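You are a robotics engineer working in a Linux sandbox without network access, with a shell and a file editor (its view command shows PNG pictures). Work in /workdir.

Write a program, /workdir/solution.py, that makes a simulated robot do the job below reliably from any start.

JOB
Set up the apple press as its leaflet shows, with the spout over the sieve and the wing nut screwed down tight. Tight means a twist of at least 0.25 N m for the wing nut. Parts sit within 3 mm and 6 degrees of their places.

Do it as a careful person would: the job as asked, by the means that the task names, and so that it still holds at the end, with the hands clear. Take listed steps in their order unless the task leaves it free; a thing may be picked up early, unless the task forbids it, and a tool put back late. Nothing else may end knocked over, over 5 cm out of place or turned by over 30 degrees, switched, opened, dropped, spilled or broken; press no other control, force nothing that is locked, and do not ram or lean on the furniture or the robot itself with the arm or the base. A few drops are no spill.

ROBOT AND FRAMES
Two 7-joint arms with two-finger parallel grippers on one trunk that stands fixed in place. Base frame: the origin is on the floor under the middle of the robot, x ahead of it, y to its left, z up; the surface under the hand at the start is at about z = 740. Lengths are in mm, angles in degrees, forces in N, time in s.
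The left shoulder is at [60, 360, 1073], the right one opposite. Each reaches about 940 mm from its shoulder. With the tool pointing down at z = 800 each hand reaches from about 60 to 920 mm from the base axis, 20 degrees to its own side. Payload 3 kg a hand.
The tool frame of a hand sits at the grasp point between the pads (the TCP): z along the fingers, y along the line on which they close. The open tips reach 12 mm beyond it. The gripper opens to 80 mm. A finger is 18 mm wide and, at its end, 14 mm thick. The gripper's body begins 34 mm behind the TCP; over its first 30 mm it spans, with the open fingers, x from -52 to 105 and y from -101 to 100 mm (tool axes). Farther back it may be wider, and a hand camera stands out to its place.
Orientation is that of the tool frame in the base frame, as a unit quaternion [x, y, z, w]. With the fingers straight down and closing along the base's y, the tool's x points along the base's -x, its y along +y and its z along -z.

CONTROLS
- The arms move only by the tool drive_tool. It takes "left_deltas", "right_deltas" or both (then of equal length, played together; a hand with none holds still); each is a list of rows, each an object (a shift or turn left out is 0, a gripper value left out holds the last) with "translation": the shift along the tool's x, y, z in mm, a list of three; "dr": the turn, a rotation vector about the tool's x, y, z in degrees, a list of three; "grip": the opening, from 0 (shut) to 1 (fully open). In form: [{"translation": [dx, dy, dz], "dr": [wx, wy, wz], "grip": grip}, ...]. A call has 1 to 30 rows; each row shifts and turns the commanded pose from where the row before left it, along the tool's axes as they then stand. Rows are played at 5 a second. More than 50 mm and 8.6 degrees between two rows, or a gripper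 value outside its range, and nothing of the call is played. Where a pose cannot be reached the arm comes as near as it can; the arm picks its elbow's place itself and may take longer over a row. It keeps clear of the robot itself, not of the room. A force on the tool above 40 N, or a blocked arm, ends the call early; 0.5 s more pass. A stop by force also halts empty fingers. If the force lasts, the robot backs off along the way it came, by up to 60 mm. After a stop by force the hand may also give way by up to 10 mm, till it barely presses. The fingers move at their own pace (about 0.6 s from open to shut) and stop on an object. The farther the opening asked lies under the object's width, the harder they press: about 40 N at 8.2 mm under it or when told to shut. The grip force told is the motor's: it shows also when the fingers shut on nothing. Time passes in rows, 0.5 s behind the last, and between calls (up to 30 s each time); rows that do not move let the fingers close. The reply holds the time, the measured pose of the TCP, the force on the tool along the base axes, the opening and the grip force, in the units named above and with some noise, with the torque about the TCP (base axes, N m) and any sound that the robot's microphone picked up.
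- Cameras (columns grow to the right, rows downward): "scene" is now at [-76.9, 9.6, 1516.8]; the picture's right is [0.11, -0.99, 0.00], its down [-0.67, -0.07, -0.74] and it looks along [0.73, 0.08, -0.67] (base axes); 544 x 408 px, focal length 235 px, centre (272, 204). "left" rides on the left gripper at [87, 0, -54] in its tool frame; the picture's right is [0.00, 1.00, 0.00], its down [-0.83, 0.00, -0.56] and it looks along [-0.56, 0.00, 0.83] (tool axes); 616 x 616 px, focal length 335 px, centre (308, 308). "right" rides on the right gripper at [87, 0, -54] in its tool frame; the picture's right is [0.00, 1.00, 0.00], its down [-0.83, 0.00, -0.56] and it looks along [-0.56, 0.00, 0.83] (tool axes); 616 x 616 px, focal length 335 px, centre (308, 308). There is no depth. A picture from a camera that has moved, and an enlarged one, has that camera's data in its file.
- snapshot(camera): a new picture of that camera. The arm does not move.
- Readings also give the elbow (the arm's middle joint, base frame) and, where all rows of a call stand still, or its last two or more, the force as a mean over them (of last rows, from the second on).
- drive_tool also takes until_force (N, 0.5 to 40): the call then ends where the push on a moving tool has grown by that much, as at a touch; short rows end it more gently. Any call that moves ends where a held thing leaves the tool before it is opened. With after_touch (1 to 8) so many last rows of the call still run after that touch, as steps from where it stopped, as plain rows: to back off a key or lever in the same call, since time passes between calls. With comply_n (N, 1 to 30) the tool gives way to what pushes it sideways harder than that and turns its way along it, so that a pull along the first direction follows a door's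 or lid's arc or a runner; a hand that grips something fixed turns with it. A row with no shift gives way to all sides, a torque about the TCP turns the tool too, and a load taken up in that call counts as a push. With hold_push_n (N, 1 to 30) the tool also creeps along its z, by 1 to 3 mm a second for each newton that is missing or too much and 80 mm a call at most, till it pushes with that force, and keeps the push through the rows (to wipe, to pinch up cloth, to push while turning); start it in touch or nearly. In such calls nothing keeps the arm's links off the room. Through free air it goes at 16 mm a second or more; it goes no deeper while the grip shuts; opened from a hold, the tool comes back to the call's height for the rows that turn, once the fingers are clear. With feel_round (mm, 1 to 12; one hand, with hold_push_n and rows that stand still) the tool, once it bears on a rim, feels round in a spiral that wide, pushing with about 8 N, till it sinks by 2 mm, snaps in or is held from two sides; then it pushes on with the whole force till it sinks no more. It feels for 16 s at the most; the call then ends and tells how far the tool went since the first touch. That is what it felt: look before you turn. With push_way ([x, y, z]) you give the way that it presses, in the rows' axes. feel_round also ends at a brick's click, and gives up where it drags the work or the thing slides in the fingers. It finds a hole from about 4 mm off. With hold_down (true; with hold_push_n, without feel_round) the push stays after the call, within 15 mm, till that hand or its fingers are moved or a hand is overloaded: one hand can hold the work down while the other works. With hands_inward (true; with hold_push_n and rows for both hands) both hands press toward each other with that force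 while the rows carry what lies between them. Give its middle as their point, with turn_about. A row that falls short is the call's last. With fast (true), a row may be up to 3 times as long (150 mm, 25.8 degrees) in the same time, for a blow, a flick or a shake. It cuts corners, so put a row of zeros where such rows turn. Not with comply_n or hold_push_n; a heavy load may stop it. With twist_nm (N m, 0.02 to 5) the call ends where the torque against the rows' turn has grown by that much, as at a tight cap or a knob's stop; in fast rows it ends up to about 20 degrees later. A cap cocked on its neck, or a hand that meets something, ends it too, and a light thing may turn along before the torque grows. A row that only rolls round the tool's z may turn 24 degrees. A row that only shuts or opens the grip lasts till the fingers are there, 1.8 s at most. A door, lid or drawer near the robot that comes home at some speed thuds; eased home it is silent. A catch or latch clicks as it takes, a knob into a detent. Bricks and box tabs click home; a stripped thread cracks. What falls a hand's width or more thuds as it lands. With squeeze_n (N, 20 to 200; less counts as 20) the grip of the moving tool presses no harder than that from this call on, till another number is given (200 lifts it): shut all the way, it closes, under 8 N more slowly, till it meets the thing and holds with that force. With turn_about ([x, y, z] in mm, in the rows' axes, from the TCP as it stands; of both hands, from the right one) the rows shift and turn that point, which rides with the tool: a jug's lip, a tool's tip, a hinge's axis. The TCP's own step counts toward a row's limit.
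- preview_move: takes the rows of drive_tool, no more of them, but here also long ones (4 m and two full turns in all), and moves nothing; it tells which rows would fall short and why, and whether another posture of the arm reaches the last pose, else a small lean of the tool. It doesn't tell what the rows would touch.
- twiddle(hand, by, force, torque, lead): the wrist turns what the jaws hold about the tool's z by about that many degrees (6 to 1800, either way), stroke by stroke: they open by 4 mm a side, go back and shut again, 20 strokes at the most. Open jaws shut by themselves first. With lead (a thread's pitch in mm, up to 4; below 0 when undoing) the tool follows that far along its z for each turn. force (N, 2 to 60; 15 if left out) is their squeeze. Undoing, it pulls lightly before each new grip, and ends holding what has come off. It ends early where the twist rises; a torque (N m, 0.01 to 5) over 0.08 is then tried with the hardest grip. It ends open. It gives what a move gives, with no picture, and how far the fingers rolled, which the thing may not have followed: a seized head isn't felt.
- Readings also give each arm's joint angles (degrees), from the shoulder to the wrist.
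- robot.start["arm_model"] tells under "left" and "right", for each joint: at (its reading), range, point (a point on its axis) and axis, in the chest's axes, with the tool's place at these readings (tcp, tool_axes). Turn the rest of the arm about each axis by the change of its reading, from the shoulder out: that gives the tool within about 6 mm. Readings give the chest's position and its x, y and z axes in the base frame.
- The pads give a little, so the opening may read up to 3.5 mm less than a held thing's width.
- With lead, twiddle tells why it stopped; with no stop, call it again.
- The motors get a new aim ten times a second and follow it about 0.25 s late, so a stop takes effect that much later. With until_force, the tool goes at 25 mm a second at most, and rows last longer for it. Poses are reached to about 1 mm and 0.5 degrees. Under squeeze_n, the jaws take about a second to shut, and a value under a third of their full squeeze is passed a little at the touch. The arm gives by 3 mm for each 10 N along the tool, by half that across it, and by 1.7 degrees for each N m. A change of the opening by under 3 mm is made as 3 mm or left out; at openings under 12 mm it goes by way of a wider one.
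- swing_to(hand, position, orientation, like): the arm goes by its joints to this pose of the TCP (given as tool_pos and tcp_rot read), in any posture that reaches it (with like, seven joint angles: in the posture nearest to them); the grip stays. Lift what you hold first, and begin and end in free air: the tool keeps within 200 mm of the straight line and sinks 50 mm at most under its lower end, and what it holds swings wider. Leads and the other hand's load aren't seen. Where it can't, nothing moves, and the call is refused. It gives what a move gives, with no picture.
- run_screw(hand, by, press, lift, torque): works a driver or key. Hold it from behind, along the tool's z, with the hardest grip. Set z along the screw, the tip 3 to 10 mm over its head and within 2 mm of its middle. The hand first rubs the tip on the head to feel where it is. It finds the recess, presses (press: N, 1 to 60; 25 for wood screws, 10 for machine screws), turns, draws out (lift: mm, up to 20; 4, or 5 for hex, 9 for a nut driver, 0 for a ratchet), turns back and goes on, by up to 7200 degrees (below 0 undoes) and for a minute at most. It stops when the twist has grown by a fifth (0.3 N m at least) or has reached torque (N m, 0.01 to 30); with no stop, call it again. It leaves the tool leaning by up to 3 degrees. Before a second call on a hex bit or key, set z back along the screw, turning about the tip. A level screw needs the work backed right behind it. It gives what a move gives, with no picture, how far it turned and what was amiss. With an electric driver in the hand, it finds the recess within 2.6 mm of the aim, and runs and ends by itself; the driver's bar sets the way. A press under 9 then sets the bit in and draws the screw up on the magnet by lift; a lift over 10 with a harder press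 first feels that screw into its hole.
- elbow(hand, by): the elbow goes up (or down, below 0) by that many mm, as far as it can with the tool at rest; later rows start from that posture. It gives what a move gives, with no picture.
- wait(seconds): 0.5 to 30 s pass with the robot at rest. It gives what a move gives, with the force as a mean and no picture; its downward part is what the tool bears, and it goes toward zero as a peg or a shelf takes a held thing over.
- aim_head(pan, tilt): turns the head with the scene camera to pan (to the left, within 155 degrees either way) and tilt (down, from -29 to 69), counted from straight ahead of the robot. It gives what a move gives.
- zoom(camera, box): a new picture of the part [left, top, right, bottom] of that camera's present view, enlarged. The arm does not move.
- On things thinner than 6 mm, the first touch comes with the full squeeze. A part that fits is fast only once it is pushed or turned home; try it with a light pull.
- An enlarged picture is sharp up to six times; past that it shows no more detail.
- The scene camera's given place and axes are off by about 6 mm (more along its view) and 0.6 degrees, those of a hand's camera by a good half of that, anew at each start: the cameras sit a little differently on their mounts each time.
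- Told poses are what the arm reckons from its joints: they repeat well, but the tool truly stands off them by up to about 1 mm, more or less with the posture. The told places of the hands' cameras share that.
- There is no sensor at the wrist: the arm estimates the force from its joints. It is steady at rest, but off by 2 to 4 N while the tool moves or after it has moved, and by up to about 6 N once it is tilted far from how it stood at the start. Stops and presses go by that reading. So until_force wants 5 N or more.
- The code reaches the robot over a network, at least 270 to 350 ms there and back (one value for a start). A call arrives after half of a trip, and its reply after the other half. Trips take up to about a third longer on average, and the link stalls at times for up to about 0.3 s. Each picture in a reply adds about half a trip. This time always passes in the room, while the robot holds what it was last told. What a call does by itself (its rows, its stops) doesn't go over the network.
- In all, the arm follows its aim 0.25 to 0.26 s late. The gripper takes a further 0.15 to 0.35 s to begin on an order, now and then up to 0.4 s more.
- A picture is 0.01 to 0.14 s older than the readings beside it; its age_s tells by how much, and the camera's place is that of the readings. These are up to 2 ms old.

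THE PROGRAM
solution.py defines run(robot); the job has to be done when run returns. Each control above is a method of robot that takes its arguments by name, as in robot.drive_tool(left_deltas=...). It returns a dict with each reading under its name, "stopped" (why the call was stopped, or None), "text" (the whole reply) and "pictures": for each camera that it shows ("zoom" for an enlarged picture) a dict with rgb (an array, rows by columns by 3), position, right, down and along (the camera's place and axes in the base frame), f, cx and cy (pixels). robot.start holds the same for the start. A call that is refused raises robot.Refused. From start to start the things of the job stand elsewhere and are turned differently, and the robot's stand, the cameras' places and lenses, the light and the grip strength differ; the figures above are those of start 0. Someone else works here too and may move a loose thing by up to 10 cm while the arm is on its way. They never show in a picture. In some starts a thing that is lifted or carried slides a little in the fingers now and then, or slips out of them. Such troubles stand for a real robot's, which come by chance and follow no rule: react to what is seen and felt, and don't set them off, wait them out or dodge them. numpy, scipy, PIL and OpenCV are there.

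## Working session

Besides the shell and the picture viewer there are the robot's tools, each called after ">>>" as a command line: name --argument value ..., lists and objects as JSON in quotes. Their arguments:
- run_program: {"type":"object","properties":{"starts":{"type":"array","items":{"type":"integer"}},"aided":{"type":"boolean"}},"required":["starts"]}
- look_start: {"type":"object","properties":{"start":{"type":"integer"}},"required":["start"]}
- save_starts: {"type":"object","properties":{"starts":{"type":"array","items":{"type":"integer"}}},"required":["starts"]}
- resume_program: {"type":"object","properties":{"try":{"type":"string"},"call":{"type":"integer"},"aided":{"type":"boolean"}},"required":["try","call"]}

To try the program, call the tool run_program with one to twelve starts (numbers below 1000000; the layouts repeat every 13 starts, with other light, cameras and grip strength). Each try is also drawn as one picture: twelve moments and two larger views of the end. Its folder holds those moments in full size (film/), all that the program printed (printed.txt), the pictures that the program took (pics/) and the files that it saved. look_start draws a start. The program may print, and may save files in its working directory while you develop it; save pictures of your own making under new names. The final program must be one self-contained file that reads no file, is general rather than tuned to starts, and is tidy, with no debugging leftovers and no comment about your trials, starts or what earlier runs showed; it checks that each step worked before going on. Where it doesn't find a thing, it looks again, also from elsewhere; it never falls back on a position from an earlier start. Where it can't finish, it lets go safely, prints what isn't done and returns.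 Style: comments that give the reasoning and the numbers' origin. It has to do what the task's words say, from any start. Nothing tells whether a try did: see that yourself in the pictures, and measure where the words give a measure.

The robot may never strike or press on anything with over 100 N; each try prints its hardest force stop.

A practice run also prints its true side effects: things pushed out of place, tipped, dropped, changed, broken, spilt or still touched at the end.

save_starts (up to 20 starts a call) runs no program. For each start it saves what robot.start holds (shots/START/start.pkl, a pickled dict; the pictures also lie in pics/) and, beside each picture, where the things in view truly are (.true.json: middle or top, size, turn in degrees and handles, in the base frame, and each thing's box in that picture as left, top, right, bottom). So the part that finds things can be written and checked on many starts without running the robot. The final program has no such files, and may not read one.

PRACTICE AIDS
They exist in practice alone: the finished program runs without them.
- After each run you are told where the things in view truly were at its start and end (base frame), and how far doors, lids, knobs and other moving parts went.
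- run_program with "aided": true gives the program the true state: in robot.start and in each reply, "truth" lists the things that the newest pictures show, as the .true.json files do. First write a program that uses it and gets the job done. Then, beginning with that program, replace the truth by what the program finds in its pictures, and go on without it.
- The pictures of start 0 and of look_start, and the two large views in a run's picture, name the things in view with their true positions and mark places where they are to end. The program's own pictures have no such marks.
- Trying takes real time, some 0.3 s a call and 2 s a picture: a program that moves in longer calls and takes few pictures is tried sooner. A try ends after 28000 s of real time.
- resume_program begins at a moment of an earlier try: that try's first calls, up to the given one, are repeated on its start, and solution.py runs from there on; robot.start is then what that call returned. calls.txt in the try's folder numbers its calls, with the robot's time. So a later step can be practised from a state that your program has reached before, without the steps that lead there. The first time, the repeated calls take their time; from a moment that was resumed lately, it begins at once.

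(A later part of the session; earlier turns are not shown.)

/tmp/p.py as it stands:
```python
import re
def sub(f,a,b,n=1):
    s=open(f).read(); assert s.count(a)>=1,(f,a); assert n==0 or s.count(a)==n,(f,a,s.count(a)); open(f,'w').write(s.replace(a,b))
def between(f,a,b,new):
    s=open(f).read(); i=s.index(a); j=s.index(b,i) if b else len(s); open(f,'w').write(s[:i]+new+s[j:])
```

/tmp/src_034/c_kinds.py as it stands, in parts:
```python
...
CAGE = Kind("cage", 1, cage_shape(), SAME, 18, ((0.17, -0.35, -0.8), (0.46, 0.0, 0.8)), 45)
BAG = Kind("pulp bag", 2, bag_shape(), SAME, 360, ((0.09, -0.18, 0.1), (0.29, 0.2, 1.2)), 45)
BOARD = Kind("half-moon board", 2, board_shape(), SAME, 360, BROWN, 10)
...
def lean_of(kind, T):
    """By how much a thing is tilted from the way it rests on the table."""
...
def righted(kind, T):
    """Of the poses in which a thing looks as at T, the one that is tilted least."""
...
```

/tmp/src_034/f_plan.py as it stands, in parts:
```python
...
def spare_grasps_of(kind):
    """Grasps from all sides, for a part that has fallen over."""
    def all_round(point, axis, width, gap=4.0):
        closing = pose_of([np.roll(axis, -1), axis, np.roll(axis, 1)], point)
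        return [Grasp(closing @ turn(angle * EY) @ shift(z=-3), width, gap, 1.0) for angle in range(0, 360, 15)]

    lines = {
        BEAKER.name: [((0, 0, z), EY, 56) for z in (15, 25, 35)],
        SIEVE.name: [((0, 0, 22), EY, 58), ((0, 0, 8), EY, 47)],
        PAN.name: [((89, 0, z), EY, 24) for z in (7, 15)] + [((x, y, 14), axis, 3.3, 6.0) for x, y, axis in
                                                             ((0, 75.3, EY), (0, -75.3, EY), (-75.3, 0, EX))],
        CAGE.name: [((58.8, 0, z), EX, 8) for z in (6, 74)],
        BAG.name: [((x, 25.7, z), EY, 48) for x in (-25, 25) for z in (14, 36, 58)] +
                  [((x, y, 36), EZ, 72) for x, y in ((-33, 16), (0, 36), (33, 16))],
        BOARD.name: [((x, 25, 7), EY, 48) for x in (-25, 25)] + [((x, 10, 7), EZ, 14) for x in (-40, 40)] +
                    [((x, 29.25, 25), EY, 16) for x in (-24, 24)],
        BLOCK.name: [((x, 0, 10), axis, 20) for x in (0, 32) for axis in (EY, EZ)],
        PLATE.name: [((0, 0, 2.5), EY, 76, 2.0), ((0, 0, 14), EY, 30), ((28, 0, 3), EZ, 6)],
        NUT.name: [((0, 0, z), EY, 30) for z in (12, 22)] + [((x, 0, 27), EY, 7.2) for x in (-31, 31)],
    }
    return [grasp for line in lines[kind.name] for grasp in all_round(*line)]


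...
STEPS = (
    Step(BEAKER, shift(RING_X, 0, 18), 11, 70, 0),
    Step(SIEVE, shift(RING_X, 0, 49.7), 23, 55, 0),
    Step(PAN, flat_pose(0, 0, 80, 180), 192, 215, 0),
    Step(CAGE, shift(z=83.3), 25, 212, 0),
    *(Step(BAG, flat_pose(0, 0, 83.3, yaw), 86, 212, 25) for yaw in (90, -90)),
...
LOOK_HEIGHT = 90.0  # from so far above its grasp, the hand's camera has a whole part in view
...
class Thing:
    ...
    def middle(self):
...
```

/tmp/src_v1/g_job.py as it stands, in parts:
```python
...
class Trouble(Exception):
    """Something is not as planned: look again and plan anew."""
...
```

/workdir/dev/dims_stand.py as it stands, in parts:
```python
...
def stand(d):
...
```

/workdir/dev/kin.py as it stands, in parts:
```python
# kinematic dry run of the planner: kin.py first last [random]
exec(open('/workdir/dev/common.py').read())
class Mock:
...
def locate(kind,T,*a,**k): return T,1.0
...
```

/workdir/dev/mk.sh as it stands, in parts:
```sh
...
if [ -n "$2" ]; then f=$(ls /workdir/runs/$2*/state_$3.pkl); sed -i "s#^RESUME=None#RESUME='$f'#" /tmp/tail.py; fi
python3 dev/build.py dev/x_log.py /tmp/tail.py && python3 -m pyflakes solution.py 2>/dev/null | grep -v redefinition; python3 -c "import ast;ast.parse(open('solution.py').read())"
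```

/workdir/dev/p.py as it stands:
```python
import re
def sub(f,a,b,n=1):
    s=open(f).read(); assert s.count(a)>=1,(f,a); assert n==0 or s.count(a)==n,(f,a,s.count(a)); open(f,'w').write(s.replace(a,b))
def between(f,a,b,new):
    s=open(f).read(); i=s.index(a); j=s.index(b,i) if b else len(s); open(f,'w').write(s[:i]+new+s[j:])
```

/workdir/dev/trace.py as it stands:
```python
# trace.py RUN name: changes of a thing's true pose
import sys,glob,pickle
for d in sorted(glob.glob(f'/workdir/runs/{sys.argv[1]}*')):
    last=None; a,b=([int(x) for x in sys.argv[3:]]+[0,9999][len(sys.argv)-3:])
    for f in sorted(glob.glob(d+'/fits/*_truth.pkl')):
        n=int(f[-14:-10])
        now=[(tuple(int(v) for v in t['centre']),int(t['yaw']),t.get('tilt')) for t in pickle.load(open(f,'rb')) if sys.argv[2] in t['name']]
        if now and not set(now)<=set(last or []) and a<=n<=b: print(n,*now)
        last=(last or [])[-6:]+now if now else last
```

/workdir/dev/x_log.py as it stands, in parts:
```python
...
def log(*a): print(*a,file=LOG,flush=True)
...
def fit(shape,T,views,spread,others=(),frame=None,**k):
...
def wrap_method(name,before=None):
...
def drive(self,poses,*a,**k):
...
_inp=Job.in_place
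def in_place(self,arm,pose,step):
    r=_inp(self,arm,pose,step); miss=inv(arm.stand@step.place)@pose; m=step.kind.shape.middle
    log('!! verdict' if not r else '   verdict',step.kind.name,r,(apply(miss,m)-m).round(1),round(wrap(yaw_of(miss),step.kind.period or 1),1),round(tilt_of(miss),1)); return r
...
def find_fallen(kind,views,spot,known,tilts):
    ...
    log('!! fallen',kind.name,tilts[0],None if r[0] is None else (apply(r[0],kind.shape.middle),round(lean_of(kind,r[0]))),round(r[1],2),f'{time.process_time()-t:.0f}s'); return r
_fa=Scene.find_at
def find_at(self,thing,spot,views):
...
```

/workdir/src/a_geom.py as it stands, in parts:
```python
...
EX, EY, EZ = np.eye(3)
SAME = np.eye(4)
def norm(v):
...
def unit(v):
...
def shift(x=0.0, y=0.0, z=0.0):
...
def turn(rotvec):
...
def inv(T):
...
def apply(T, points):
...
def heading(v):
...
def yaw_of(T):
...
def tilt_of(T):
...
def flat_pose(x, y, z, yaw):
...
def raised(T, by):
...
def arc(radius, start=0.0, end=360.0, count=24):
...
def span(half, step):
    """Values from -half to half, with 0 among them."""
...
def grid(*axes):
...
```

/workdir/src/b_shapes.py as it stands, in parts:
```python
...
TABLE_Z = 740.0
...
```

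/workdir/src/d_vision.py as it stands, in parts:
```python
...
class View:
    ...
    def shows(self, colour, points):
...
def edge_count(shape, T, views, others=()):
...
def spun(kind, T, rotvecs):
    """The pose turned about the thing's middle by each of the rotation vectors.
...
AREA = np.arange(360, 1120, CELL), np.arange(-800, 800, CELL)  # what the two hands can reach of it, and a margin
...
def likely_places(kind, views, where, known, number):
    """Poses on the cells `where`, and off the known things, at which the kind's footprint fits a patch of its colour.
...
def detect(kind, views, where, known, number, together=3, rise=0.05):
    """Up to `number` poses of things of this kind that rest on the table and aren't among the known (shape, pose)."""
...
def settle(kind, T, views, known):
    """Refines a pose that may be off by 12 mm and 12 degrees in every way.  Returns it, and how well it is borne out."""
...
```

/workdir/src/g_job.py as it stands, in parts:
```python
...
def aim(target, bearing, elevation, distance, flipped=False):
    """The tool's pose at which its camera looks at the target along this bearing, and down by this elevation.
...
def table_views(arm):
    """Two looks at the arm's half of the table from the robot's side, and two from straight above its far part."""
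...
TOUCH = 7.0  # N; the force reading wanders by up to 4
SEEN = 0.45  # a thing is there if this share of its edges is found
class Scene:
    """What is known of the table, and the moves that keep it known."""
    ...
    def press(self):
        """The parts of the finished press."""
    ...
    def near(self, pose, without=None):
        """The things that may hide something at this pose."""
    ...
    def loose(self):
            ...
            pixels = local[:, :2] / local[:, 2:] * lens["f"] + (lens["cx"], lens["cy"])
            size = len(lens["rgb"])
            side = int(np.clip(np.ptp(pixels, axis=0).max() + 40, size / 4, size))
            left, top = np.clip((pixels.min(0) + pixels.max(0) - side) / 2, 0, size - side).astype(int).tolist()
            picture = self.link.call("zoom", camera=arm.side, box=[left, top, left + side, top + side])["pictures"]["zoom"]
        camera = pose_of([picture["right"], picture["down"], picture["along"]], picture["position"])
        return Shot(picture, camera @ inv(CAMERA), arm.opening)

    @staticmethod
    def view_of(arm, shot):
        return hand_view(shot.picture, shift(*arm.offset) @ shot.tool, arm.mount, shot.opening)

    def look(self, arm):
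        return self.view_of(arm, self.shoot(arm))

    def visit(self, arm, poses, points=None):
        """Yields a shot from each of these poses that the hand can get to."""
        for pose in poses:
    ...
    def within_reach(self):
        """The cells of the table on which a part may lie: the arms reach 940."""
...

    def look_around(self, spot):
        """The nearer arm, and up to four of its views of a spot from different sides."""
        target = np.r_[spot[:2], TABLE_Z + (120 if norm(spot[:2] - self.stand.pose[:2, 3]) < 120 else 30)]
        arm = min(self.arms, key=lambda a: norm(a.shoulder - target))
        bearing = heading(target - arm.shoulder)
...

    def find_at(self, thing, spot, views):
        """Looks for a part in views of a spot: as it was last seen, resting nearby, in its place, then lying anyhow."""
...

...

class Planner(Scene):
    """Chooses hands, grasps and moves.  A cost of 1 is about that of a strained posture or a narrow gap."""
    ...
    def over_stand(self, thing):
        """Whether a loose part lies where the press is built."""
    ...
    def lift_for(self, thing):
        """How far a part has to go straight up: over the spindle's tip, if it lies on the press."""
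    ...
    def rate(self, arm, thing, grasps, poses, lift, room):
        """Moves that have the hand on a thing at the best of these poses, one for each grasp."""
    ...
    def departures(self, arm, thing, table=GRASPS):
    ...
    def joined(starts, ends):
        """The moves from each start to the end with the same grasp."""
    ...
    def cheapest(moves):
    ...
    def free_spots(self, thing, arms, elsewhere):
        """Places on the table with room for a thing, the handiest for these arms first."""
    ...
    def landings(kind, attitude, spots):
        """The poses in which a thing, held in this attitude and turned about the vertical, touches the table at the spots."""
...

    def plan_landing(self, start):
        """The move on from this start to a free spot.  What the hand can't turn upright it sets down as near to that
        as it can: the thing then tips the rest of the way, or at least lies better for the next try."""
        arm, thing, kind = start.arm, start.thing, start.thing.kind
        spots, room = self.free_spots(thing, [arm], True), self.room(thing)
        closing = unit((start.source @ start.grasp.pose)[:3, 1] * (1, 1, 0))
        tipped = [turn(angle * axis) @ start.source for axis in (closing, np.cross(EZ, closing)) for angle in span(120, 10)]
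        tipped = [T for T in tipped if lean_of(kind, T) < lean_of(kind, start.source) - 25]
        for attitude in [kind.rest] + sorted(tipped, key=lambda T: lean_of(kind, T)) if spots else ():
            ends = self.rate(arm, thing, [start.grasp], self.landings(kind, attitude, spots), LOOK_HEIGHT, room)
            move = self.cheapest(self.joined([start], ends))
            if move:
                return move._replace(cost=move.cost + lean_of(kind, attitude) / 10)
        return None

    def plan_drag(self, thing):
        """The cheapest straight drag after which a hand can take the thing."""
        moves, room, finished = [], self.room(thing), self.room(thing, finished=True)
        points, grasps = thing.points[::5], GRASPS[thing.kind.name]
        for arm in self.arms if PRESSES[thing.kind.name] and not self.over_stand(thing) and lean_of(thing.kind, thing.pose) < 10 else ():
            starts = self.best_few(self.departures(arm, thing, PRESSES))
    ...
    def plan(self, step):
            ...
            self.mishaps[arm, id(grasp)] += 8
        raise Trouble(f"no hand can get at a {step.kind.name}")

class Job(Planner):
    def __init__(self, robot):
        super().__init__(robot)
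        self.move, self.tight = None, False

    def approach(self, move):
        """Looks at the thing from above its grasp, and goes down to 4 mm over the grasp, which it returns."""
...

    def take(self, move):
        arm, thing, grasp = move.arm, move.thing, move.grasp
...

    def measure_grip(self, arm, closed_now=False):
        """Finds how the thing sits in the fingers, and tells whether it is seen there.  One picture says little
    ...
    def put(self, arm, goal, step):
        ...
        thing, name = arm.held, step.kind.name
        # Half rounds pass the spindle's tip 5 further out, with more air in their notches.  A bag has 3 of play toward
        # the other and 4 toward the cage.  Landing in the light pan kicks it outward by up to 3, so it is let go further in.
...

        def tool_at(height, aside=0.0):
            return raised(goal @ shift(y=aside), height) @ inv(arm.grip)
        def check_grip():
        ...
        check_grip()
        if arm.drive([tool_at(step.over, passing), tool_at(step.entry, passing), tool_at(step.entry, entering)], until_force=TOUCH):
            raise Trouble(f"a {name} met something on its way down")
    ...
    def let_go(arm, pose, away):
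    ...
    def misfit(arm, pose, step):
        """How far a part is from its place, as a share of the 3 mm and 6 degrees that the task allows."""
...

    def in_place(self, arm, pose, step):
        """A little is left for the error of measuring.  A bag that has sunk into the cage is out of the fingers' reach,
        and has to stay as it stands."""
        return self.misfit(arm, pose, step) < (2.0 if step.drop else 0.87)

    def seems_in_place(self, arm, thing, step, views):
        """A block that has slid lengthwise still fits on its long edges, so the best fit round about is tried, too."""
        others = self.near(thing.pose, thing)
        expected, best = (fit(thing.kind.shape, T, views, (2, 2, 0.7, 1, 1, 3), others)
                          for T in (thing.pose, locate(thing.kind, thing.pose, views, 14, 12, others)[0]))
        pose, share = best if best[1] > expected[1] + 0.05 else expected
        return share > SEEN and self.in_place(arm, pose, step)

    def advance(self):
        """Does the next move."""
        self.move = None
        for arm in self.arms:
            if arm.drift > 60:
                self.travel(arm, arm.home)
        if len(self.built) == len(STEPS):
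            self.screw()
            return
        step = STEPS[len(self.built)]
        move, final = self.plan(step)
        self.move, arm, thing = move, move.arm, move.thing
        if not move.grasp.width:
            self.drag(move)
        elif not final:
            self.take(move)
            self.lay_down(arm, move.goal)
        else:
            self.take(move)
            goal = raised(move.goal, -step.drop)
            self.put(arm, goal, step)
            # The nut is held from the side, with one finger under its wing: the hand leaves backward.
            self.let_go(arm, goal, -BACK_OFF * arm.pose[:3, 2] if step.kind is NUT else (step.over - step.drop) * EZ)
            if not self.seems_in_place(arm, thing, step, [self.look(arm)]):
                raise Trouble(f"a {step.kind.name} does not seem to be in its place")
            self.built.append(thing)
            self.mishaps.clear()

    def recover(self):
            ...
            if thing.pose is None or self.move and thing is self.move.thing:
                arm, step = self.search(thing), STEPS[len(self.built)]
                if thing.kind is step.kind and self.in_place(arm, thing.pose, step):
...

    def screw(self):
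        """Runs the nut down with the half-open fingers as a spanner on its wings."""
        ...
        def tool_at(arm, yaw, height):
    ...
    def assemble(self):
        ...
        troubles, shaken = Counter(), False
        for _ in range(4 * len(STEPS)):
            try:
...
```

```bash
cd /workdir && grep -A64 "take drip pan" runs/034_start35/log.txt | grep -v "err\|snapshot" | cut -c1-150; python3 dev/trace.py 034_start35 pan 70 130; grep calib runs/034_start35/log.txt; python3 dev/trace.py 034_start35 stand
```

```text
== take drip pan left g64 cost=2.1 from [705.82 268.86 740.02] yaw 179 to [645.1 292.  740. ] yaw 0 cpu=25
  78 t=187 drive r n=17  p=[451.7, -400.2, 1111.2] F=[-0.7, 0.6, 0.9] M=[0.08, 0.03, -0.09] o=67.6 g=0.0 q7=-0.7 q=[7.1, -29.3, -11.4]  
  79 t=188 swing r n=0 {'hand': 'right', 'position': [451.7, -400.2, 1111.2], 'orientation': [-0.001, 1.0, 0.0, -0.002], 'like': [-8.285582622896364, 
  80 t=192 drive l n=12  p=[682.3, 340.9, 848.2] F=[-1.4, 1.6, -1.9] M=[-0.23, -0.16, 0.05] o=15.5 g=0.1 q7=23.7 q=[-3.5, 30.4, 5.4]  
     fit pan share=0.89 d=[ 0.05 -0.8  -0.05  0.    0.   -0.05] at=[705.87 269.57 739.96] yaw=178.8 tilt=0.0
  82 t=197 drive l n=3 {'until_force': 7.0} p=[681.6, 340.9, 763.0] F=[0.9, 0.8, -1.9] M=[-0.01, 0.12, 0.09] o=15.5 g=0.1 q7=23.8 q=[-2.8, 40.7, 4.5] 
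  83 t=198 drive l n=1 {'until_force': 7.0} p=[681.8, 340.6, 757.6] F=[-1.3, -1.1, 0.2] M=[0.05, -0.09, 0.17] o=15.5 g=0.1 q7=24.4 q=[-2.2, 41.4, 3.9]
  84 t=200 drive l n=1  p=[681.7, 340.6, 757.6] F=[-1.8, -0.8, -0.1] M=[-0.01, -0.08, 0.1] o=3.7 g=27.9 q7=24.2 q=[-2.3, 41.4, 4.0]  
     fit pan share=0.87 d=[-1.03  0.57  0.29 -0.18 -0.19 -0.53] at=[706.5  270.52 739.81] yaw=179.3 tilt=0.2
  86 t=202 drive l n=1 {'until_force': 14.0} p=[681.4, 340.1, 787.6] F=[-1.7, 0.9, -3.7] M=[0.03, 0.04, 0.0] o=3.7 g=28.3 q7=24.2 q=[-2.3, 37.5, 4.2] 
== lay_down
  87 t=209 drive l n=26  p=[670.1, 221.5, 803.6] F=[-1.4, 2.0, -3.3] M=[-0.35, -0.25, 0.06] o=3.7 g=27.8 q7=-122.0 q=[-23.9, 44.7, 38.4]  
     fit pan share=0.83 d=[-0.04  0.06  0.48 -0.2   0.34 -0.02] at=[643.86 290.94 785.32] yaw=0.4 tilt=1.0
  89 t=212 drive l n=2 {'until_force': 7.0} p=[671.5, 220.8, 757.6] F=[0.2, 0.2, -2.0] M=[-0.21, -0.18, 0.23] o=3.7 g=28.6 q7=-120.6 q=[-20.6, 50.1, 3
  90 t=214 drive l n=2  p=[671.3, 220.8, 756.1] F=[-2.1, 0.3, -1.5] M=[-0.12, -0.31, 0.22] o=15.8 g=0.1 q7=-120.6 q=[-20.6, 50.2, 34.5]  
  91 t=218 drive l n=2 {'until_force': 7.0} p=[671.2, 221.6, 846.6] F=[-1.4, 0.3, -2.6] M=[-0.09, -0.13, 0.02] o=15.8 g=0.0 q7=-124.5 q=[-25.7, 40.2, 
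     fit pan share=0.84 d=[-0.14  0.26 -0.05 -0.   -0.    0.51] at=[644.96 290.76 739.95] yaw=0.5 tilt=0.0
STATE 92
== take drip pan left g31 cost=2.4 from [644.96 290.76 739.95] yaw 1 to [624.36  60.13 820.24] yaw 174 cpu=31
  93 t=228 drive l n=12  p=[572.9, 313.5, 851.0] F=[-0.7, 0.5, -0.7] M=[0.19, -0.12, 0.08] o=15.8 g=0.1 q7=-35.7 q=[0.0, 21.5, 17.0]  
     fit pan share=0.79 d=[ 0.74 -0.05 -0.06  0.    0.    0.03] at=[644.2  290.71 739.89] yaw=0.5 tilt=0.0
  95 t=233 drive l n=3 {'until_force': 7.0} p=[572.6, 313.8, 764.0] F=[-1.1, 2.4, -1.1] M=[0.01, -0.15, -0.02] o=15.8 g=0.1 q7=-27.1 q=[0.7, 34.7, 15.
  96 t=234 drive l n=1 {'until_force': 7.0} p=[572.7, 314.3, 760.5] F=[-1.5, 1.3, -1.0] M=[0.04, -0.21, 0.02] o=15.8 g=0.1 q7=-26.1 q=[1.2, 35.4, 15.2
  97 t=235 drive l n=1  p=[572.4, 314.3, 760.5] F=[-1.7, 2.4, 0.8] M=[-0.23, -0.14, 0.01] o=2.2 g=27.9 q7=-26.1 q=[1.2, 35.4, 15.2]  
     fit pan share=0.89 d=[-0.52 -1.55  0.73  0.52  0.03  0.38] at=[642.76 291.26 739.09] yaw=0.7 tilt=0.6
  99 t=238 drive l n=1 {'until_force': 14.0} p=[572.0, 313.9, 790.3] F=[-1.7, 1.3, -4.1] M=[0.13, -0.06, -0.12] o=2.2 g=29.0 q7=-29.4 q=[0.6, 30.8, 16
== put [624.36  60.13 820.24] 173.9
 100 t=246 drive l n=30  p=[602.4, 84.0, 1070.6] F=[-2.6, 0.4, -2.8] M=[-0.53, -0.13, 0.01] o=2.2 g=28.3 q7=42.0 q=[6.5, 40.0, 17.2]  
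 101 t=249 drive l n=8  p=[690.4, 30.0, 1056.6] F=[-2.2, 0.6, -3.2] M=[-0.31, -0.19, 0.21] o=2.2 g=27.8 q7=70.7 q=[6.6, 36.4, 13.8]  
     fit pan share=0.70 d=[-0.47 -0.14 -0.02  0.03 -0.35  0.15] at=[ 623.42   61.32 1035.28] yaw=174.0 tilt=0.8
     fit pan share=0.64 d=[-0.36 -0.1  -0.42 -0.02 -0.61  0.01] at=[ 622.92   60.37 1031.53] yaw=174.0 tilt=2.5
 103 t=251 drive l n=3 {'until_force': 7.0} p=[691.9, 29.2, 1033.2] F=[-3.3, 0.5, -3.3] M=[-0.35, -0.47, 0.29] o=2.2 g=28.5 q7=70.2 q=[6.7, 38.2, 13.6
     fit pan share=0.72 d=[-0.07 -0.05  0.08  0.02  0.09  0.04] at=[ 624.6    60.46 1012.43] yaw=173.9 tilt=0.1
     fit pan share=0.78 d=[-0.09  0.1  -1.11 -0.1  -2.01 -0.09] at=[ 624.29   60.23 1011.22] yaw=173.9 tilt=1.0
 105 t=253 drive l n=2  p=[692.3, 28.3, 1033.6] F=[-3.4, -0.6, -2.8] M=[-0.22, -0.34, 0.24] o=2.2 g=28.1 q7=70.3 q=[6.8, 38.3, 13.7]  
 106 t=259 drive l n=5 {'until_force': 7.0} p=[691.9, 29.0, 928.6] F=[-2.3, 1.6, -3.1] M=[-0.42, -0.44, -0.03] o=2.2 g=28.3 q7=63.6 q=[7.4, 45.3, 13.4
 107 t=262 drive l n=12  p=[690.4, 29.2, 1032.6] F=[-4.0, 1.4, -5.5] M=[-0.52, -0.39, 0.17] o=2.2 g=27.7 q7=69.8 q=[6.6, 37.9, 13.9]  
     fit pan share=0.72 d=[-0.22 -0.07  0.06  0.04 -0.12  0.08] at=[ 623.43   60.63 1011.6 ] yaw=173.9 tilt=0.3
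     fit pan share=0.79 d=[-0.22  0.11 -1.09 -0.05 -2.42 -0.06] at=[ 623.08   60.37 1010.37] yaw=173.9 tilt=0.6
 109 t=264 drive l n=2  p=[692.8, 29.3, 1033.5] F=[-4.0, -1.1, -4.5] M=[-0.3, -0.4, 0.31] o=2.2 g=28.2 q7=70.1 q=[6.5, 38.4, 13.9]  
 110 t=268 drive l n=5 {'until_force': 7.0} p=[692.3, 28.9, 956.2] F=[-3.7, 0.9, -2.2] M=[-0.05, -0.59, 0.06] o=2.2 g=27.9 q7=65.1 q=[7.0, 43.2, 13.7]
 111 t=271 drive l n=9  p=[692.9, 29.1, 1034.1] F=[-1.6, 2.4, -3.8] M=[-0.29, -0.28, 0.02] o=2.2 g=27.9 q7=70.1 q=[6.5, 38.4, 14.0]  
     fit pan share=0.75 d=[ 0.    0.02 -0.03 -0.03  0.14  0.01] at=[ 626.     60.41 1013.13] yaw=173.8 tilt=0.3
     fit pan share=0.80 d=[-0.42  0.16  0.79 -0.07  0.64 -0.08] at=[ 625.73   60.19 1012.27] yaw=173.9 tilt=0.7
 113 t=273 drive l n=2  p=[692.1, 29.6, 1032.9] F=[-3.1, 1.6, -4.2] M=[-0.27, -0.31, 0.12] o=2.2 g=28.3 q7=70.4 q=[6.5, 38.4, 13.9]  
 114 t=278 drive l n=5 {'until_force': 7.0} p=[691.9, 29.6, 927.5] F=[-2.6, 0.8, -3.9] M=[-0.3, -0.49, 0.25] o=2.2 g=28.1 q7=63.8 q=[7.2, 45.4, 13.6] 
 115 t=281 drive l n=12  p=[690.7, 29.0, 1033.0] F=[-4.1, -0.4, -4.0] M=[-0.32, -0.37, 0.18] o=2.2 g=27.6 q7=70.4 q=[6.5, 38.1, 14.1]  
     fit pan share=0.71 d=[-0.11 -0.04  0.06  0.03 -0.08  0.04] at=[ 623.32   60.66 1012.26] yaw=173.9 tilt=0.2
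     fit pan share=0.80 d=[-0.59  0.06  0.96 -0.01  0.35 -0.04] at=[ 623.07   60.4  1011.3 ] yaw=173.9 tilt=0.5
 117 t=283 drive l n=2  p=[690.8, 28.9, 1033.4] F=[-4.0, -0.4, -3.8] M=[-0.39, -0.37, 0.17] o=2.2 g=28.3 q7=70.1 q=[6.4, 37.9, 14.1]  
 118 t=285 drive l n=5 {'until_force': 7.0} p=[691.4, 29.2, 1024.4] F=[-2.1, 0.5, -1.6] M=[-0.21, -0.39, 0.22] o=2.2 g=28.3 q7=69.6 q=[6.5, 38.6, 14.0
 119 t=286 drive l n=2  p=[690.4, 29.4, 1032.9] F=[-1.3, -1.1, -3.4] M=[-0.1, -0.32, -0.05] o=2.2 g=28.3 q7=70.0 q=[6.4, 37.9, 14.1]  
     fit pan share=0.77 d=[ 0.05  0.02 -0.05 -0.03  0.08 -0.02] at=[ 623.44   60.87 1011.73] yaw=173.8 tilt=0.1
     fit pan share=0.76 d=[-0.31  0.14  0.69 -0.06  0.47 -0.08] at=[ 623.19   60.66 1010.97] yaw=173.9 tilt=0.4
 121 t=288 drive l n=2  p=[691.8, 28.0, 1033.6] F=[-2.6, 0.8, -3.6] M=[-0.25, -0.39, 0.15] o=2.2 g=27.6 q7=70.3 q=[6.5, 38.3, 14.1]  
 122 t=297 drive l n=5 {'until_force': 7.0} p=[691.9, 28.6, 840.7] F=[-1.4, 4.6, 1.2] M=[-0.38, -0.31, 0.15] o=2.2 g=28.1 q7=59.0 q=[7.8, 53.7, 13.6] 
 123 t=299 drive l n=2  p=[691.9, 28.8, 841.0] F=[-4.1, 1.9, -2.0] M=[-0.42, -0.18, 0.36] o=15.2 g=0.1 q7=59.0 q=[7.8, 53.6, 13.6]  
 124 t=308 drive l n=5 {'until_force': 7.0} p=[691.2, 27.6, 1053.7] F=[-2.9, 0.5, -0.1] M=[-0.19, -0.28, 0.06] o=15.2 g=0.1 q7=71.7 q=[6.3, 37.4, 14.5
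85 ((695, 269, 751), -91, 0)
88 ((656, 291, 796), 91, 1)
92 ((657, 291, 751), 91, 0)
98 ((656, 291, 751), 91, 0)
102 ((611, 61, 1046), -96, 1)
104 ((612, 60, 1024), -96, 0)
108 ((611, 61, 1023), -96, 0)
112 ((613, 60, 1024), -96, 0)
116 ((610, 60, 1023), -96, 0)
125 ((612, 61, 831), -97, 0)
calib [-4.34 -2.5   3.73 -0.22  0.12  0.28] [624.51  59.23 740.04] -6.2458901011681975 0.9097567487190993
calib [ 1.73  1.27 -3.7  -0.23 -0.08 -0.31] [624.36  60.13 740.24] -6.118080372902353 0.8588834971776105
4 ((594, 63, 873), -96, 0)
```

```bash
cd /workdir && cat > /tmp/e.py <<'EOF'
import sys; sys.path.insert(0,'/workdir/dev')
from p import *
G='src/g_job.py'
# --- looking
between(G,'    def look_around(self','    def find_at','''    def look_around(self, spot, points=None):
        """The nearer arm, and up to four of its views of a spot from different sides, enlarged to the points if any."""
        target = np.r_[spot[:2], TABLE_Z + (120 if norm(spot[:2] - self.stand.pose[:2, 3]) < 120 else 30)]
        arm = min(self.arms, key=lambda a: norm(a.shoulder - target))
        bearing = heading(target - arm.shoulder)
        sides = [(-65, 62), (0, 62), (65, 62), (0, 90), (35, 50), (-35, 50), (0, 45)]
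        poses = [aim(target, bearing + aside, elevation, 370, elevation == 90) for aside, elevation in sides]
        return arm, [self.view_of(arm, shot) for shot in itertools.islice(self.visit(arm, poses, points), 4)]

''')
between(G,'    def find_at','class Planner','''    def find_at(self, kind, spot, views, last_seen):
        """Looks for a part in views of a spot: as it was last seen, resting nearby, in its place, then lying anyhow.
        Returns its pose, or None."""
        known, nearby = self.known(), self.top & (norm(grid(*AREA) - spot[:2]) < 200).reshape(self.top.shape)
        guesses = ([] if last_seen is None else [last_seen]) + detect(kind, views, nearby, known, 1)
        guesses += [t.pose for t in self.press()[len(self.built):][:1] if t.kind is kind and norm((t.middle - spot)[:2]) < 150]
        found = [(None, 0.0)] + [settle(kind, T, views, known) for T in guesses]
        # A right pose is borne out by 0.7 or more, a wrong one seldom by 0.55.
        for tilts, enough in (((0, 22.5), 0.7), (np.arange(45, 181, 22.5), 0.6)):
            if max(merit for _, merit in found) < enough:
                found.append(find_fallen(kind, views, spot, known, tilts))
        pose, merit = max(found, key=lambda entry: entry[1])
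        return pose if merit > SEEN else None

    def confirm(self, thing, pose):
        """Checks a find in enlarged views, which also tell a thing from its like turned over: by the edges found, less
        those missed.  Returns the arm that saw it, or None."""
        kind, known = thing.kind, self.known()
        arm, views = self.look_around(apply(pose, kind.shape.middle), 1.4 * Thing(kind, pose).points - 0.4 * apply(pose, kind.shape.middle))
        found = [settle(kind, T, views, known) for T in spun(kind, pose, [0 * EX, 180 * pose[:3, 0], 180 * pose[:3, 1]]) if views]
        found = [(edge_count(kind.shape, T, views) * (merit - SEEN), T) for T, merit in found if merit > SEEN]
        thing.pose = max(found, key=lambda entry: entry[0], default=(0, None))[1]
        return arm if found else None

    def search(self, thing):
        """Looks for a part where it was last seen, then wherever its colour shows.  Returns the arm that saw it."""
        spots, tried = [] if thing.pose is None else [thing.middle], []
        last_seen, thing.pose = thing.pose, None  # it is no longer in the way there
        for wide in (False, True):
            if wide:
                views = [self.view_of(arm, shot) for arm in self.arms for shot in self.visit(arm, table_views(arm))]
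                spots = [apply(T, thing.kind.shape.middle) for T in
                         likely_places(thing.kind, views, self.within_reach(), self.known(), 3)] + [self.stand.middle]
            for spot in spots:
                if all(norm((spot - other)[:2]) > 60 for other in tried):
                    tried.append(spot)
                    views = self.look_around(spot)[1]
                    pose = self.find_at(thing.kind, spot, views, None if wide else last_seen) if len(views) > 1 else None
                    arm = pose is not None and self.confirm(thing, pose)
                    if arm:
                        return arm
        raise Trouble(f"a {thing.kind.name} was not found")


''')
# --- landing
between(G,'    def plan_landing','    def plan_drag','''    def plan_landing(self, start):
        """The move on from this start to a free spot.  What the hand can't turn upright it sets down tilted,
        so that it tips the rest of the way, or at least comes to lie better for the next try."""
        arm, thing, kind = start.arm, start.thing, start.thing.kind
        spots, room, now = self.free_spots(thing, [arm], True), self.room(thing), awkwardness(kind, start.source)
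        closing = unit((start.source @ start.grasp.pose)[:3, 1] * (1, 1, 0))
        options = [(0.0, kind.rest)]
        for axis, angle in itertools.product((closing, np.cross(EZ, closing)), span(130, 10)) if now > 25 else ():
            attitude = turn(angle * axis) @ start.source
            final = toppled(kind, attitude)
            if awkwardness(kind, final) < now - 25:
                options.append((awkwardness(kind, final) / 5 + tilt_of(final @ inv(attitude)) / 10, attitude))
        for cost, attitude in sorted(options, key=lambda option: option[0]) if spots else ():
            ends = self.rate(arm, thing, [start.grasp], self.landings(kind, attitude, spots), LOOK_HEIGHT, room)
            move = self.cheapest(self.joined([start], ends))
            if move:
                return move._replace(cost=move.cost + cost)
        return None

''')
open('src/c_kinds.py','a').write('''def awkwardness(kind, T):
    """How far a thing is from resting as it should.  A bag can be stood up from its round side, not from its flat one."""
    return lean_of(kind, righted(kind, T)) + (30 * T[2, 1] if kind is BAG else 0)


TIPS = np.array([SAME] + [turn((x, y, 0)) for x, y in arc(3.0, count=72)])


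def toppled(kind, T):
    """The attitude that a thing tips into from T: it goes the way that lowers its centre most."""
    points = kind.shape.skin - kind.shape.skin.mean(0)
    for _ in range(40):
        tries = TIPS @ T
        T = tries[(points @ tries[:, 2, :3].T).min(0).argmax()]
    return T


''')
# --- handling
between(G,'    def take(self','    def measure_grip','''    def close_on(self, move):
        arm, thing, grasp = move.arm, move.thing, move.grasp
        arm.drive([self.approach(move)], until_force=TOUCH)
        arm.drive([], opening=0, rest=1)
        arm.held, arm.grasp, arm.grip = thing, grasp, inv(arm.pose) @ thing.pose
        if arm.opening > grasp.width + 4 or not self.measure_grip(arm, True):
            self.let_go(arm, thing.pose, self.lift_for(thing) * EZ)
            raise Trouble(f"the fingers did not close on a {thing.kind.name} as they should")

    def take(self, move):
        arm, thing = move.arm, move.thing
        self.close_on(move)
        if arm.drive([raised(arm.pose, self.lift_for(thing) if self.over_stand(thing) else 30)], until_force=2 * TOUCH):
            raise Trouble(f"a {thing.kind.name} is stuck")

''')
between(G,'        # Half rounds pass','        def tool_at(height','''        passing = 5.0 if step.kind in (BAG, BOARD) else 0.0  # half rounds keep their notches further off the spindle's tip

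''')
between(G,'        if arm.drive([tool_at(step.over, passing), tool','    @staticmethod\n    def let_go','''        if arm.drive([tool_at(step.over, passing), tool_at(step.entry, passing), tool_at(step.entry)], until_force=TOUCH):
            raise Trouble(f"a {name} met something on its way down")
        for miss in np.vstack([(0, 0), arc(1.0, count=4), arc(2.0, 22, 382, 8)]):
            check_grip()
            arm.drive([shift(*miss) @ tool_at(step.entry)], rest=1)
            before, height = np.inf, step.entry
            while height < before - 20:  # what was stopped after a good way has only rubbed
                arm.drive([shift(*miss) @ tool_at(step.drop or -2.5)], until_force=TOUCH)
                before, height = height, (arm.pose @ arm.grip - goal)[2, 3]
                if height < step.drop + 1.5:
                    return
            arm.drive([raised(arm.pose, step.entry - height)], speed=10, rest=1)
        raise Trouble(f"a {name} would not go in")

''')
between(G,'    def in_place(self','    def advance','''    def in_place(self, arm, pose, step):
        """A little is left for the error of measuring.  A bag that has sunk into the cage is trued up afterwards."""
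        return pose is not None and self.misfit(arm, pose, step) < (2.5 if step.drop else 0.87)

    def measured(self, thing, views):
        """The pose of a part on the press, or None if it isn't seen.
        A block that has slid lengthwise still fits on its long edges, so the best fit round about is tried, too."""
        others = self.near(thing.pose, thing)
        expected, best = (fit(thing.kind.shape, T, views, (2, 2, 0.7, 1, 1, 3), others)
                          for T in (thing.pose, locate(thing.kind, thing.pose, views, 14, 12, others)[0]))
        pose, share = best if best[1] > expected[1] + 0.05 else expected
        return pose if share > SEEN else None

    def accept(self, arm, thing, pose):
        """Counts the next step as done if the part, seen at this pose, is in its place."""
        step = STEPS[len(self.built)]
        if thing.kind is not step.kind or not self.in_place(arm, pose, step):
            return False
        self.built.append(thing)
        self.mishaps.clear()
        if step.drop:
            self.true_up(arm, thing, pose, step)
        return True

    def true_up(self, arm, bag, pose, step):
        """Landing in the light pan may kick a bag outward, and no finger fits beside it.  So the cage is taken by its
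        empty side, slid against the bag by all its play, and brought back to the middle."""
        cage = next(t for t in self.built if t.kind is CAGE)
        for _ in range(3):
            if pose is None or self.misfit(arm, pose, step) < 0.6:
                return
            bag.pose = pose
            inward = unit((apply(arm.stand @ step.place, BAG.shape.middle) - bag.middle) * (1, 1, 0))
            move = self.cheapest(m for hand in self.arms for m in self.departures(hand, cage))
            if not move:
                break
            arm = move.arm
            self.close_on(move)
            centred = shift(*(arm.stand - cage.pose)[:2, 3]) @ cage.pose
            for goal in (shift(*3.2 * inward) @ centred, centred):  # the cage has 2.8 of play, and the arm gives a little
                arm.drive([goal @ inv(arm.grip)], speed=2, rest=2)
            self.let_go(arm, centred, self.lift_for(cage) * EZ)
            arm, views = self.look_around(cage.middle, cage.points)
            pose = self.measured(bag, views)
        if pose is not None and self.misfit(arm, pose, step) > 1:
            print("A pulp bag stands over 3 mm off its place, and could not be moved.")

''')
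sub(G,'''            if not self.seems_in_place(arm, thing, step, [self.look(arm)]):
                raise Trouble(f"a {step.kind.name} does not seem to be in its place")
            self.built.append(thing)
            self.mishaps.clear()
''','''            if not self.accept(arm, thing, self.measured(thing, [self.look(arm)])):
                raise Trouble(f"a {step.kind.name} does not seem to be in its place")
''')
between(G,'''                arm, step = self.search(thing), STEPS''','    def screw','''                self.accept(self.search(thing), thing, thing.pose)
        self.inspect()

    def inspect(self):
        """Looks whether the parts that lie open on the press are still in their places.  One that is found
        elsewhere counts as loose again, and so do those of the later steps."""
        if not self.built:
            return
        arm, views = self.look_around(self.stand.pose[:3, 3], np.vstack([t.points for t in self.built] + [self.stand.points]))
        for k, (thing, step) in enumerate(zip(self.built, STEPS)):
            place = thing.pose
            shown, whole = (edge_count(thing.kind.shape, place, views, hiding) for hiding in (self.near(place, thing), ()))
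            if shown > 0.5 * whole and not self.in_place(arm, self.measured(thing, views), step):
                try:
                    if not self.in_place(self.search(thing), thing.pose, step):
                        del self.built[k:]
                        return
                except Trouble:
                    print(f"A {thing.kind.name} can't be made out on the press, but is nowhere else.")
                thing.pose = place

''')
sub('src/f_plan.py','''[((x, y, 36), EZ, 72) for x, y in ((-33, 16), (0, 36), (33, 16))]''','''[((x, y, 36), EZ, 72) for x, y in ((-33, 16), (0, 26), (0, 38), (33, 16))]''')
X='dev/x_log.py'
between(X,'_fa=Scene.find_at',None,'''def dumpviews(views): return [(np.clip(v.raw,0,255),v.pose,v.f,v.centre,np.packbits(v.free)) for v in views]
_fa=Scene.find_at
def find_at(self,kind,spot,views,last):
    pickle.dump(dict(kind=kind.name,last=last,spot=spot,built=[0]*len(self.built),known=[(t.kind.name,t.pose) for t in self.things if t.pose is not None],truth=TRUTH[0],
        views=dumpviews(views)),open(f'find_{NCALL[0]}.pkl','wb'))
    r=_fa(self,kind,spot,views,last); log('!! find_at',kind.name,r is not None and (apply(r,kind.shape.middle),round(lean_of(kind,r)))); return r
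Scene.find_at=find_at
_la=Scene.look_around; LAST=[None]
def look_around(self,*a): LAST[0]=_la(self,*a); return LAST[0]
Scene.look_around=look_around
_cf=Scene.confirm
def confirm(self,thing,pose):
    known=[(t.kind.name,t.pose) for t in self.things if t.pose is not None]; r=_cf(self,thing,pose); kind=thing.kind
    pickle.dump(dict(kind=kind.name,last=pose,spot=apply(pose,kind.shape.middle),known=known,truth=TRUTH[0],views=dumpviews(LAST[0][1])),open(f'conf_{NCALL[0]}.pkl','wb'))
    tr=[t for t in TRUTH[0] or [] if kind.name.split()[-1] in t['name']]; tr=tr and min(tr,key=lambda t:norm(t['centre']-apply(pose,kind.shape.middle)))
    log('!! confirm',kind.name,bool(r) and (thing.middle,round(lean_of(kind,thing.pose)),thing.pose[2,:3]),'truth',tr and (tr['centre'],tr.get('tilt'))); return r
Scene.confirm=confirm
wrap_method('true_up',lambda s,*a: log('== true_up'))
''')
sub(X,"    r=_inp(self,arm,pose,step); miss","    if pose is None: log('!! verdict',step.kind.name,'not seen'); return False\n    r=_inp(self,arm,pose,step); miss")
EOF
python3 /tmp/e.py; tail -c 300 src/c_kinds.py; sed -n 1,60p dev/kin.py
```

```text
toppled(kind, T):
    """The attitude that a thing tips into from T: it goes the way that lowers its centre most."""
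    points = kind.shape.skin - kind.shape.skin.mean(0)
    for _ in range(40):
        tries = TIPS @ T
        T = tries[(points @ tries[:, 2, :3].T).min(0).argmax()]
    return T


# kinematic dry run of the planner: kin.py first last [random]
exec(open('/workdir/dev/common.py').read())
class Mock:
    def __init__(s,start): s.start=start; s.job=None; s.rows=0
    def arm(s,k): return [a for a in s.job.arms if a.side+'_deltas' in k][0]
    def drive_tool(s,**k):
        a=s.arm(k); T=a.pose; q7=a.reading('joint angles')[6]; o=a.opening; P=[]
        for r in k[a.side+'_deltas']:
            T=T@shift(*r.get('translation',(0,0,0)))@turn(np.array(r.get('dr',(0,0,0)),float)); P.append(T); o=r['grip']*80 if 'grip' in r else o; s.rows+=1
        if o==0 and s.job.move: o=s.job.move.grasp.width
        q,st=a.chain.postures(np.array(P)); q[:,6]=np.unwrap(np.r_[q7,q[:,6]],period=360)[1:]
        stop='touch' if s.job.move and not s.job.move.grasp.width and 'until_force' in k and len(P)==1 else None
        return {a.side+'_tool_pos':T[:3,3],a.side+'_tcp_rot':Rotation.from_matrix(T[:3,:3]).as_quat(),a.side+'_opening':o,a.side+'_joint angles':q[-1],'stopped':stop}
Arm.raise_elbow=Arm.regain_posture=lambda s:None
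def locate(kind,T,*a,**k): return T,1.0
class Dry(Job):
    def look(s,arm): return None
    def measure_grip(s,*a): return True
    def seems_in_place(s,*a): return True
    def search(s,thing):
        l=lean_of(thing.kind,thing.pose)
        if 1<l<50:
            m=thing.middle; thing.pose=s.landings(thing.kind,thing.kind.rest,[m[:2]])[0]
        return s.arms[0]
    def inspect(s): pass
    def screw(s): s.tight=True
    def plan(s,step):
        t=time.time(); m,final=super().plan(step); t=time.time()-t
        if len(s.out)>14: raise KeyboardInterrupt
        if any(v>7 for v in s.mishaps.values()): s.out.append('noroute%d'%sum(v>7 for v in s.mishaps.values()))
        if m and (not final or m.cost>4): s.out.append(f"{'' if final else 'aside-' if m.grasp.width else 'drag-'}{m.thing.kind.name.split()[-1]}@{len(s.built)}:{m.arm.side[0]}{m.cost:.1f}/{m.grasp.cost:.1f}"+(f"({t:.0f}s)" if t>6 else ''))
        return m,final
def make(n,random=False):
    f=SURVEYS[n%13]; truth,log,start=pickle.load(open(f,'rb')); robot=Mock(start); job=Dry(robot); robot.job=job; job.out=[]
    job.top,job.clutter=pickle.load(open(f[:-4]+'_clutter.pkl','rb'))
    tp=true_poses(truth); job.things=[Thing(KINDS[k],T) for k,T in sorted(tp,key=lambda e:e[0]!='stand')]; job.stand=job.things[0]
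    job.layout=int(f.split('start')[1].split('/')[0])%13
    for a in job.arms: a.stand=job.stand.pose; a.drive([a.home])
    if random:
        rng=np.random.default_rng(n); inside=ndimage.distance_transform_edt(np.pad(job.top,1))[1:-1,1:-1]*CELL
        for t in job.things[1:]*2:
            tree=cKDTree(job.room(t).points[:,:2]); c=t.middle; old=t.pose
            for _ in range(60):
                t.pose=shift(*c[:2]+rng.uniform(-130,130,2))@turn(rng.uniform(0,360)*EZ)@shift(*-c[:2])@old; p=t.points[::7,:2]
                ij=np.clip(((p-(AREA[0][0],AREA[1][0]))/CELL).astype(int),0,np.array(inside.shape)-1)
                far=780 if t.kind in(BEAKER,SIEVE,PLATE) else 900
                if tree.query(p)[0].min()>28 and inside[tuple(ij.T)].min()>15 and min(norm((t.middle-a.shoulder)[:2]) for a in job.arms)<far and t.middle[0]>490: break
            else: t.pose=old
    return job
if __name__=='__main__':
    import builtins
    for n in range(int(sys.argv[1]),int(sys.argv[2])):
        job=make(n,len(sys.argv)>3); t=time.time(); msgs=Counter(); print=lambda s:msgs.update([f"{len(job.built)}{s[14:]}"])
        try: job.assemble(); res='ok'
        except (Trouble,KeyboardInterrupt) as e:
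            res='FAIL '+' '.join(f"{t.middle[:2].round()} d{min(norm((t.middle-a.shoulder)[:2]) for a in job.arms):.0f} r{wrap(yaw_of(t.pose)-heading(t.middle-min(job.arms,key=lambda a:norm(t.middle-a.shoulder)).shoulder)):.0f}" for t in job.loose() if t.kind is STEPS[len(job.built)].kind)
        builtins.print(n,f'L{job.layout}',res,f"{time.time()-t:.0f}s rows {job.link.robot.rows}",*job.out[:9],dict(msgs) or '',flush=True)
```

```bash
cd /workdir && cat > /tmp/e.py <<'EOF'
import sys; sys.path.insert(0,'/workdir/dev')
from p import *
G='src/g_job.py'
between(G,'        if step.drop:\n            self.true_up','    def advance','''        self.checks = 4 if thing.kind is BAG else 0
        return True

    def true_up(self):
        """Landing in the light pan may kick the first bag outward, and no finger fits beside it.  So the cage is taken
        by its empty side, slid against the bag by all its play, and brought back to the middle."""
        (cage, bag), (cage_step, bag_step) = self.built[-2:], STEPS[len(self.built) - 2:][:2]
        arm, views = self.look_around(cage.middle, cage.points)
        misfit = 0.0
        for thing, step in ((cage, cage_step), (bag, bag_step)):
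            pose = self.measured(thing, views)
            if pose is not None:
                thing.pose, misfit = pose, max(misfit, self.misfit(arm, pose, step))
        self.checks = self.checks - 1 if misfit > 0.62 else 0
        move = self.checks and self.cheapest(m for hand in self.arms for m in self.departures(hand, cage))
        if not move:
            self.checks = 0
            if misfit > 0.95:
                self.built.pop()  # it has to come out again
            return
        miss = (bag.middle - apply(arm.stand @ bag_step.place, BAG.shape.middle)) * (1, 1, 0)
        self.move, arm = move, move.arm
        self.close_on(move)
        centred = shift(*(arm.stand - cage.pose)[:2, 3]) @ cage.pose
        for goal in (shift(*-3.2 * unit(miss)) @ centred, centred):  # the cage has 2.8 of play, and the arm gives a little
            arm.drive([goal @ inv(arm.grip)], speed=2, rest=2)
        self.let_go(arm, centred, self.lift_for(cage) * EZ)

''')
sub(G,'''        if len(self.built) == len(STEPS):
            self.screw()
''','''        if self.checks and [t.kind for t in self.built[-2:]] == [CAGE, BAG]:
            self.true_up()
            return
        if len(self.built) == len(STEPS):
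            self.screw()
''')
sub(G,'''        self.move, self.tight = None, False
''','''        self.move, self.tight = None, False
        self.checks = 0  # how often the bag that went in last may still be looked at and trued up
''')
sub(G,'''        raise Trouble(f"no hand can get at a {step.kind.name}")''','''        if self.built and self.built[-1].kind is CAGE and any(map(self.over_stand, self.loose())):
            self.built.pop()  # what has sunk into the cage can be reached once the cage is off
        raise Trouble(f"no hand can get at a {step.kind.name}")''')
sub(G,'range(4 * len(STEPS))','range(5 * len(STEPS))')
sub('dev/kin.py','''    def seems_in_place(s,*a): return True
''','''    def measured(s,thing,views): return thing.pose if not s.checks or s.checks<4 or thing.kind is not BAG else thing.pose
    def look_around(s,*a): return s.arms[0],[]
    def true_up(s):
        s.checks=0; m=s.cheapest(m for hand in s.arms for m in s.departures(hand,s.built[-2])); s.out.append(f'trueup {m and round(m.cost,1)}')
''')
sub('dev/kin.py','''        l=lean_of(thing.kind,thing.pose)
        if 1<l<50:
            m=thing.middle; thing.pose=s.landings(thing.kind,thing.kind.rest,[m[:2]])[0]
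''','''        if lean_of(thing.kind,thing.pose)>1:
            m=thing.middle; T=righted(thing.kind,toppled(thing.kind,thing.pose)); s.out.append(f'->{lean_of(thing.kind,T):.0f}')
            if lean_of(thing.kind,T)<4: T=flat_pose(0,0,0,yaw_of(T@inv(thing.kind.rest)))@thing.kind.rest
            thing.pose=s.landings(thing.kind,T,[m[:2]])[0]
''')
EOF
python3 /tmp/e.py; export OMP_NUM_THREADS=1; python3 dev/kin.py 0 6 > /tmp/a0 2>&1 & python3 dev/kin.py 6 13 > /tmp/a1 2>&1; wait; cat /tmp/a0 /tmp/a1 | cut -c1-260
```

```text
0 L0 ok 76s rows 1331 aside-cage@2:r0.9/0.5(12s) drag-block@2:r3.9/0.5(7s) drag-block@2:r23.1/0.3(10s) drag-block@2:r3.6/0.3(10s) trueup 0.8 aside-board@7:r2.7/0.5 
1 L1 ok 44s rows 1118 trueup 0.8 {'7 the left hand has no free way.': 1}
2 L3 ok 37s rows 1090 trueup 0.7 aside-bag@5:l4.3/3.2 
3 L10 ok 39s rows 1208 aside-pan@2:l2.1/0.0 trueup 0.7 aside-bag@5:l5.1/3.2 
4 L12 ok 34s rows 1018 trueup 0.7 
5 L2 ok 36s rows 1059 trueup 0.8 
6 L7 ok 50s rows 1211 drag-block@2:l4.9/0.5(10s) trueup 0.8 aside-block@11:l3.5/0.1 
7 L9 ok 50s rows 1212 noroute1 aside-pan@2:l2.1/0.0(11s) noroute1 trueup 0.8 aside-board@7:r1.6/0.2 
8 L11 ok 36s rows 1105 trueup 0.8 aside-bag@5:l1.9/0.3 
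9 L5 ok 39s rows 1136 trueup 0.8 aside-board@7:r2.9/0.5 aside-nut@13:l2.1/0.2 
10 L4 ok 41s rows 1059 trueup 0.8 drag-block@11:r2.2/1.0 
11 L6 ok 45s rows 1052 drag-block@2:l21.1/0.8(7s) drag-block@2:l2.3/0.3(8s) trueup 0.8 
12 L8 ok 36s rows 1102 trueup 0.8 
```

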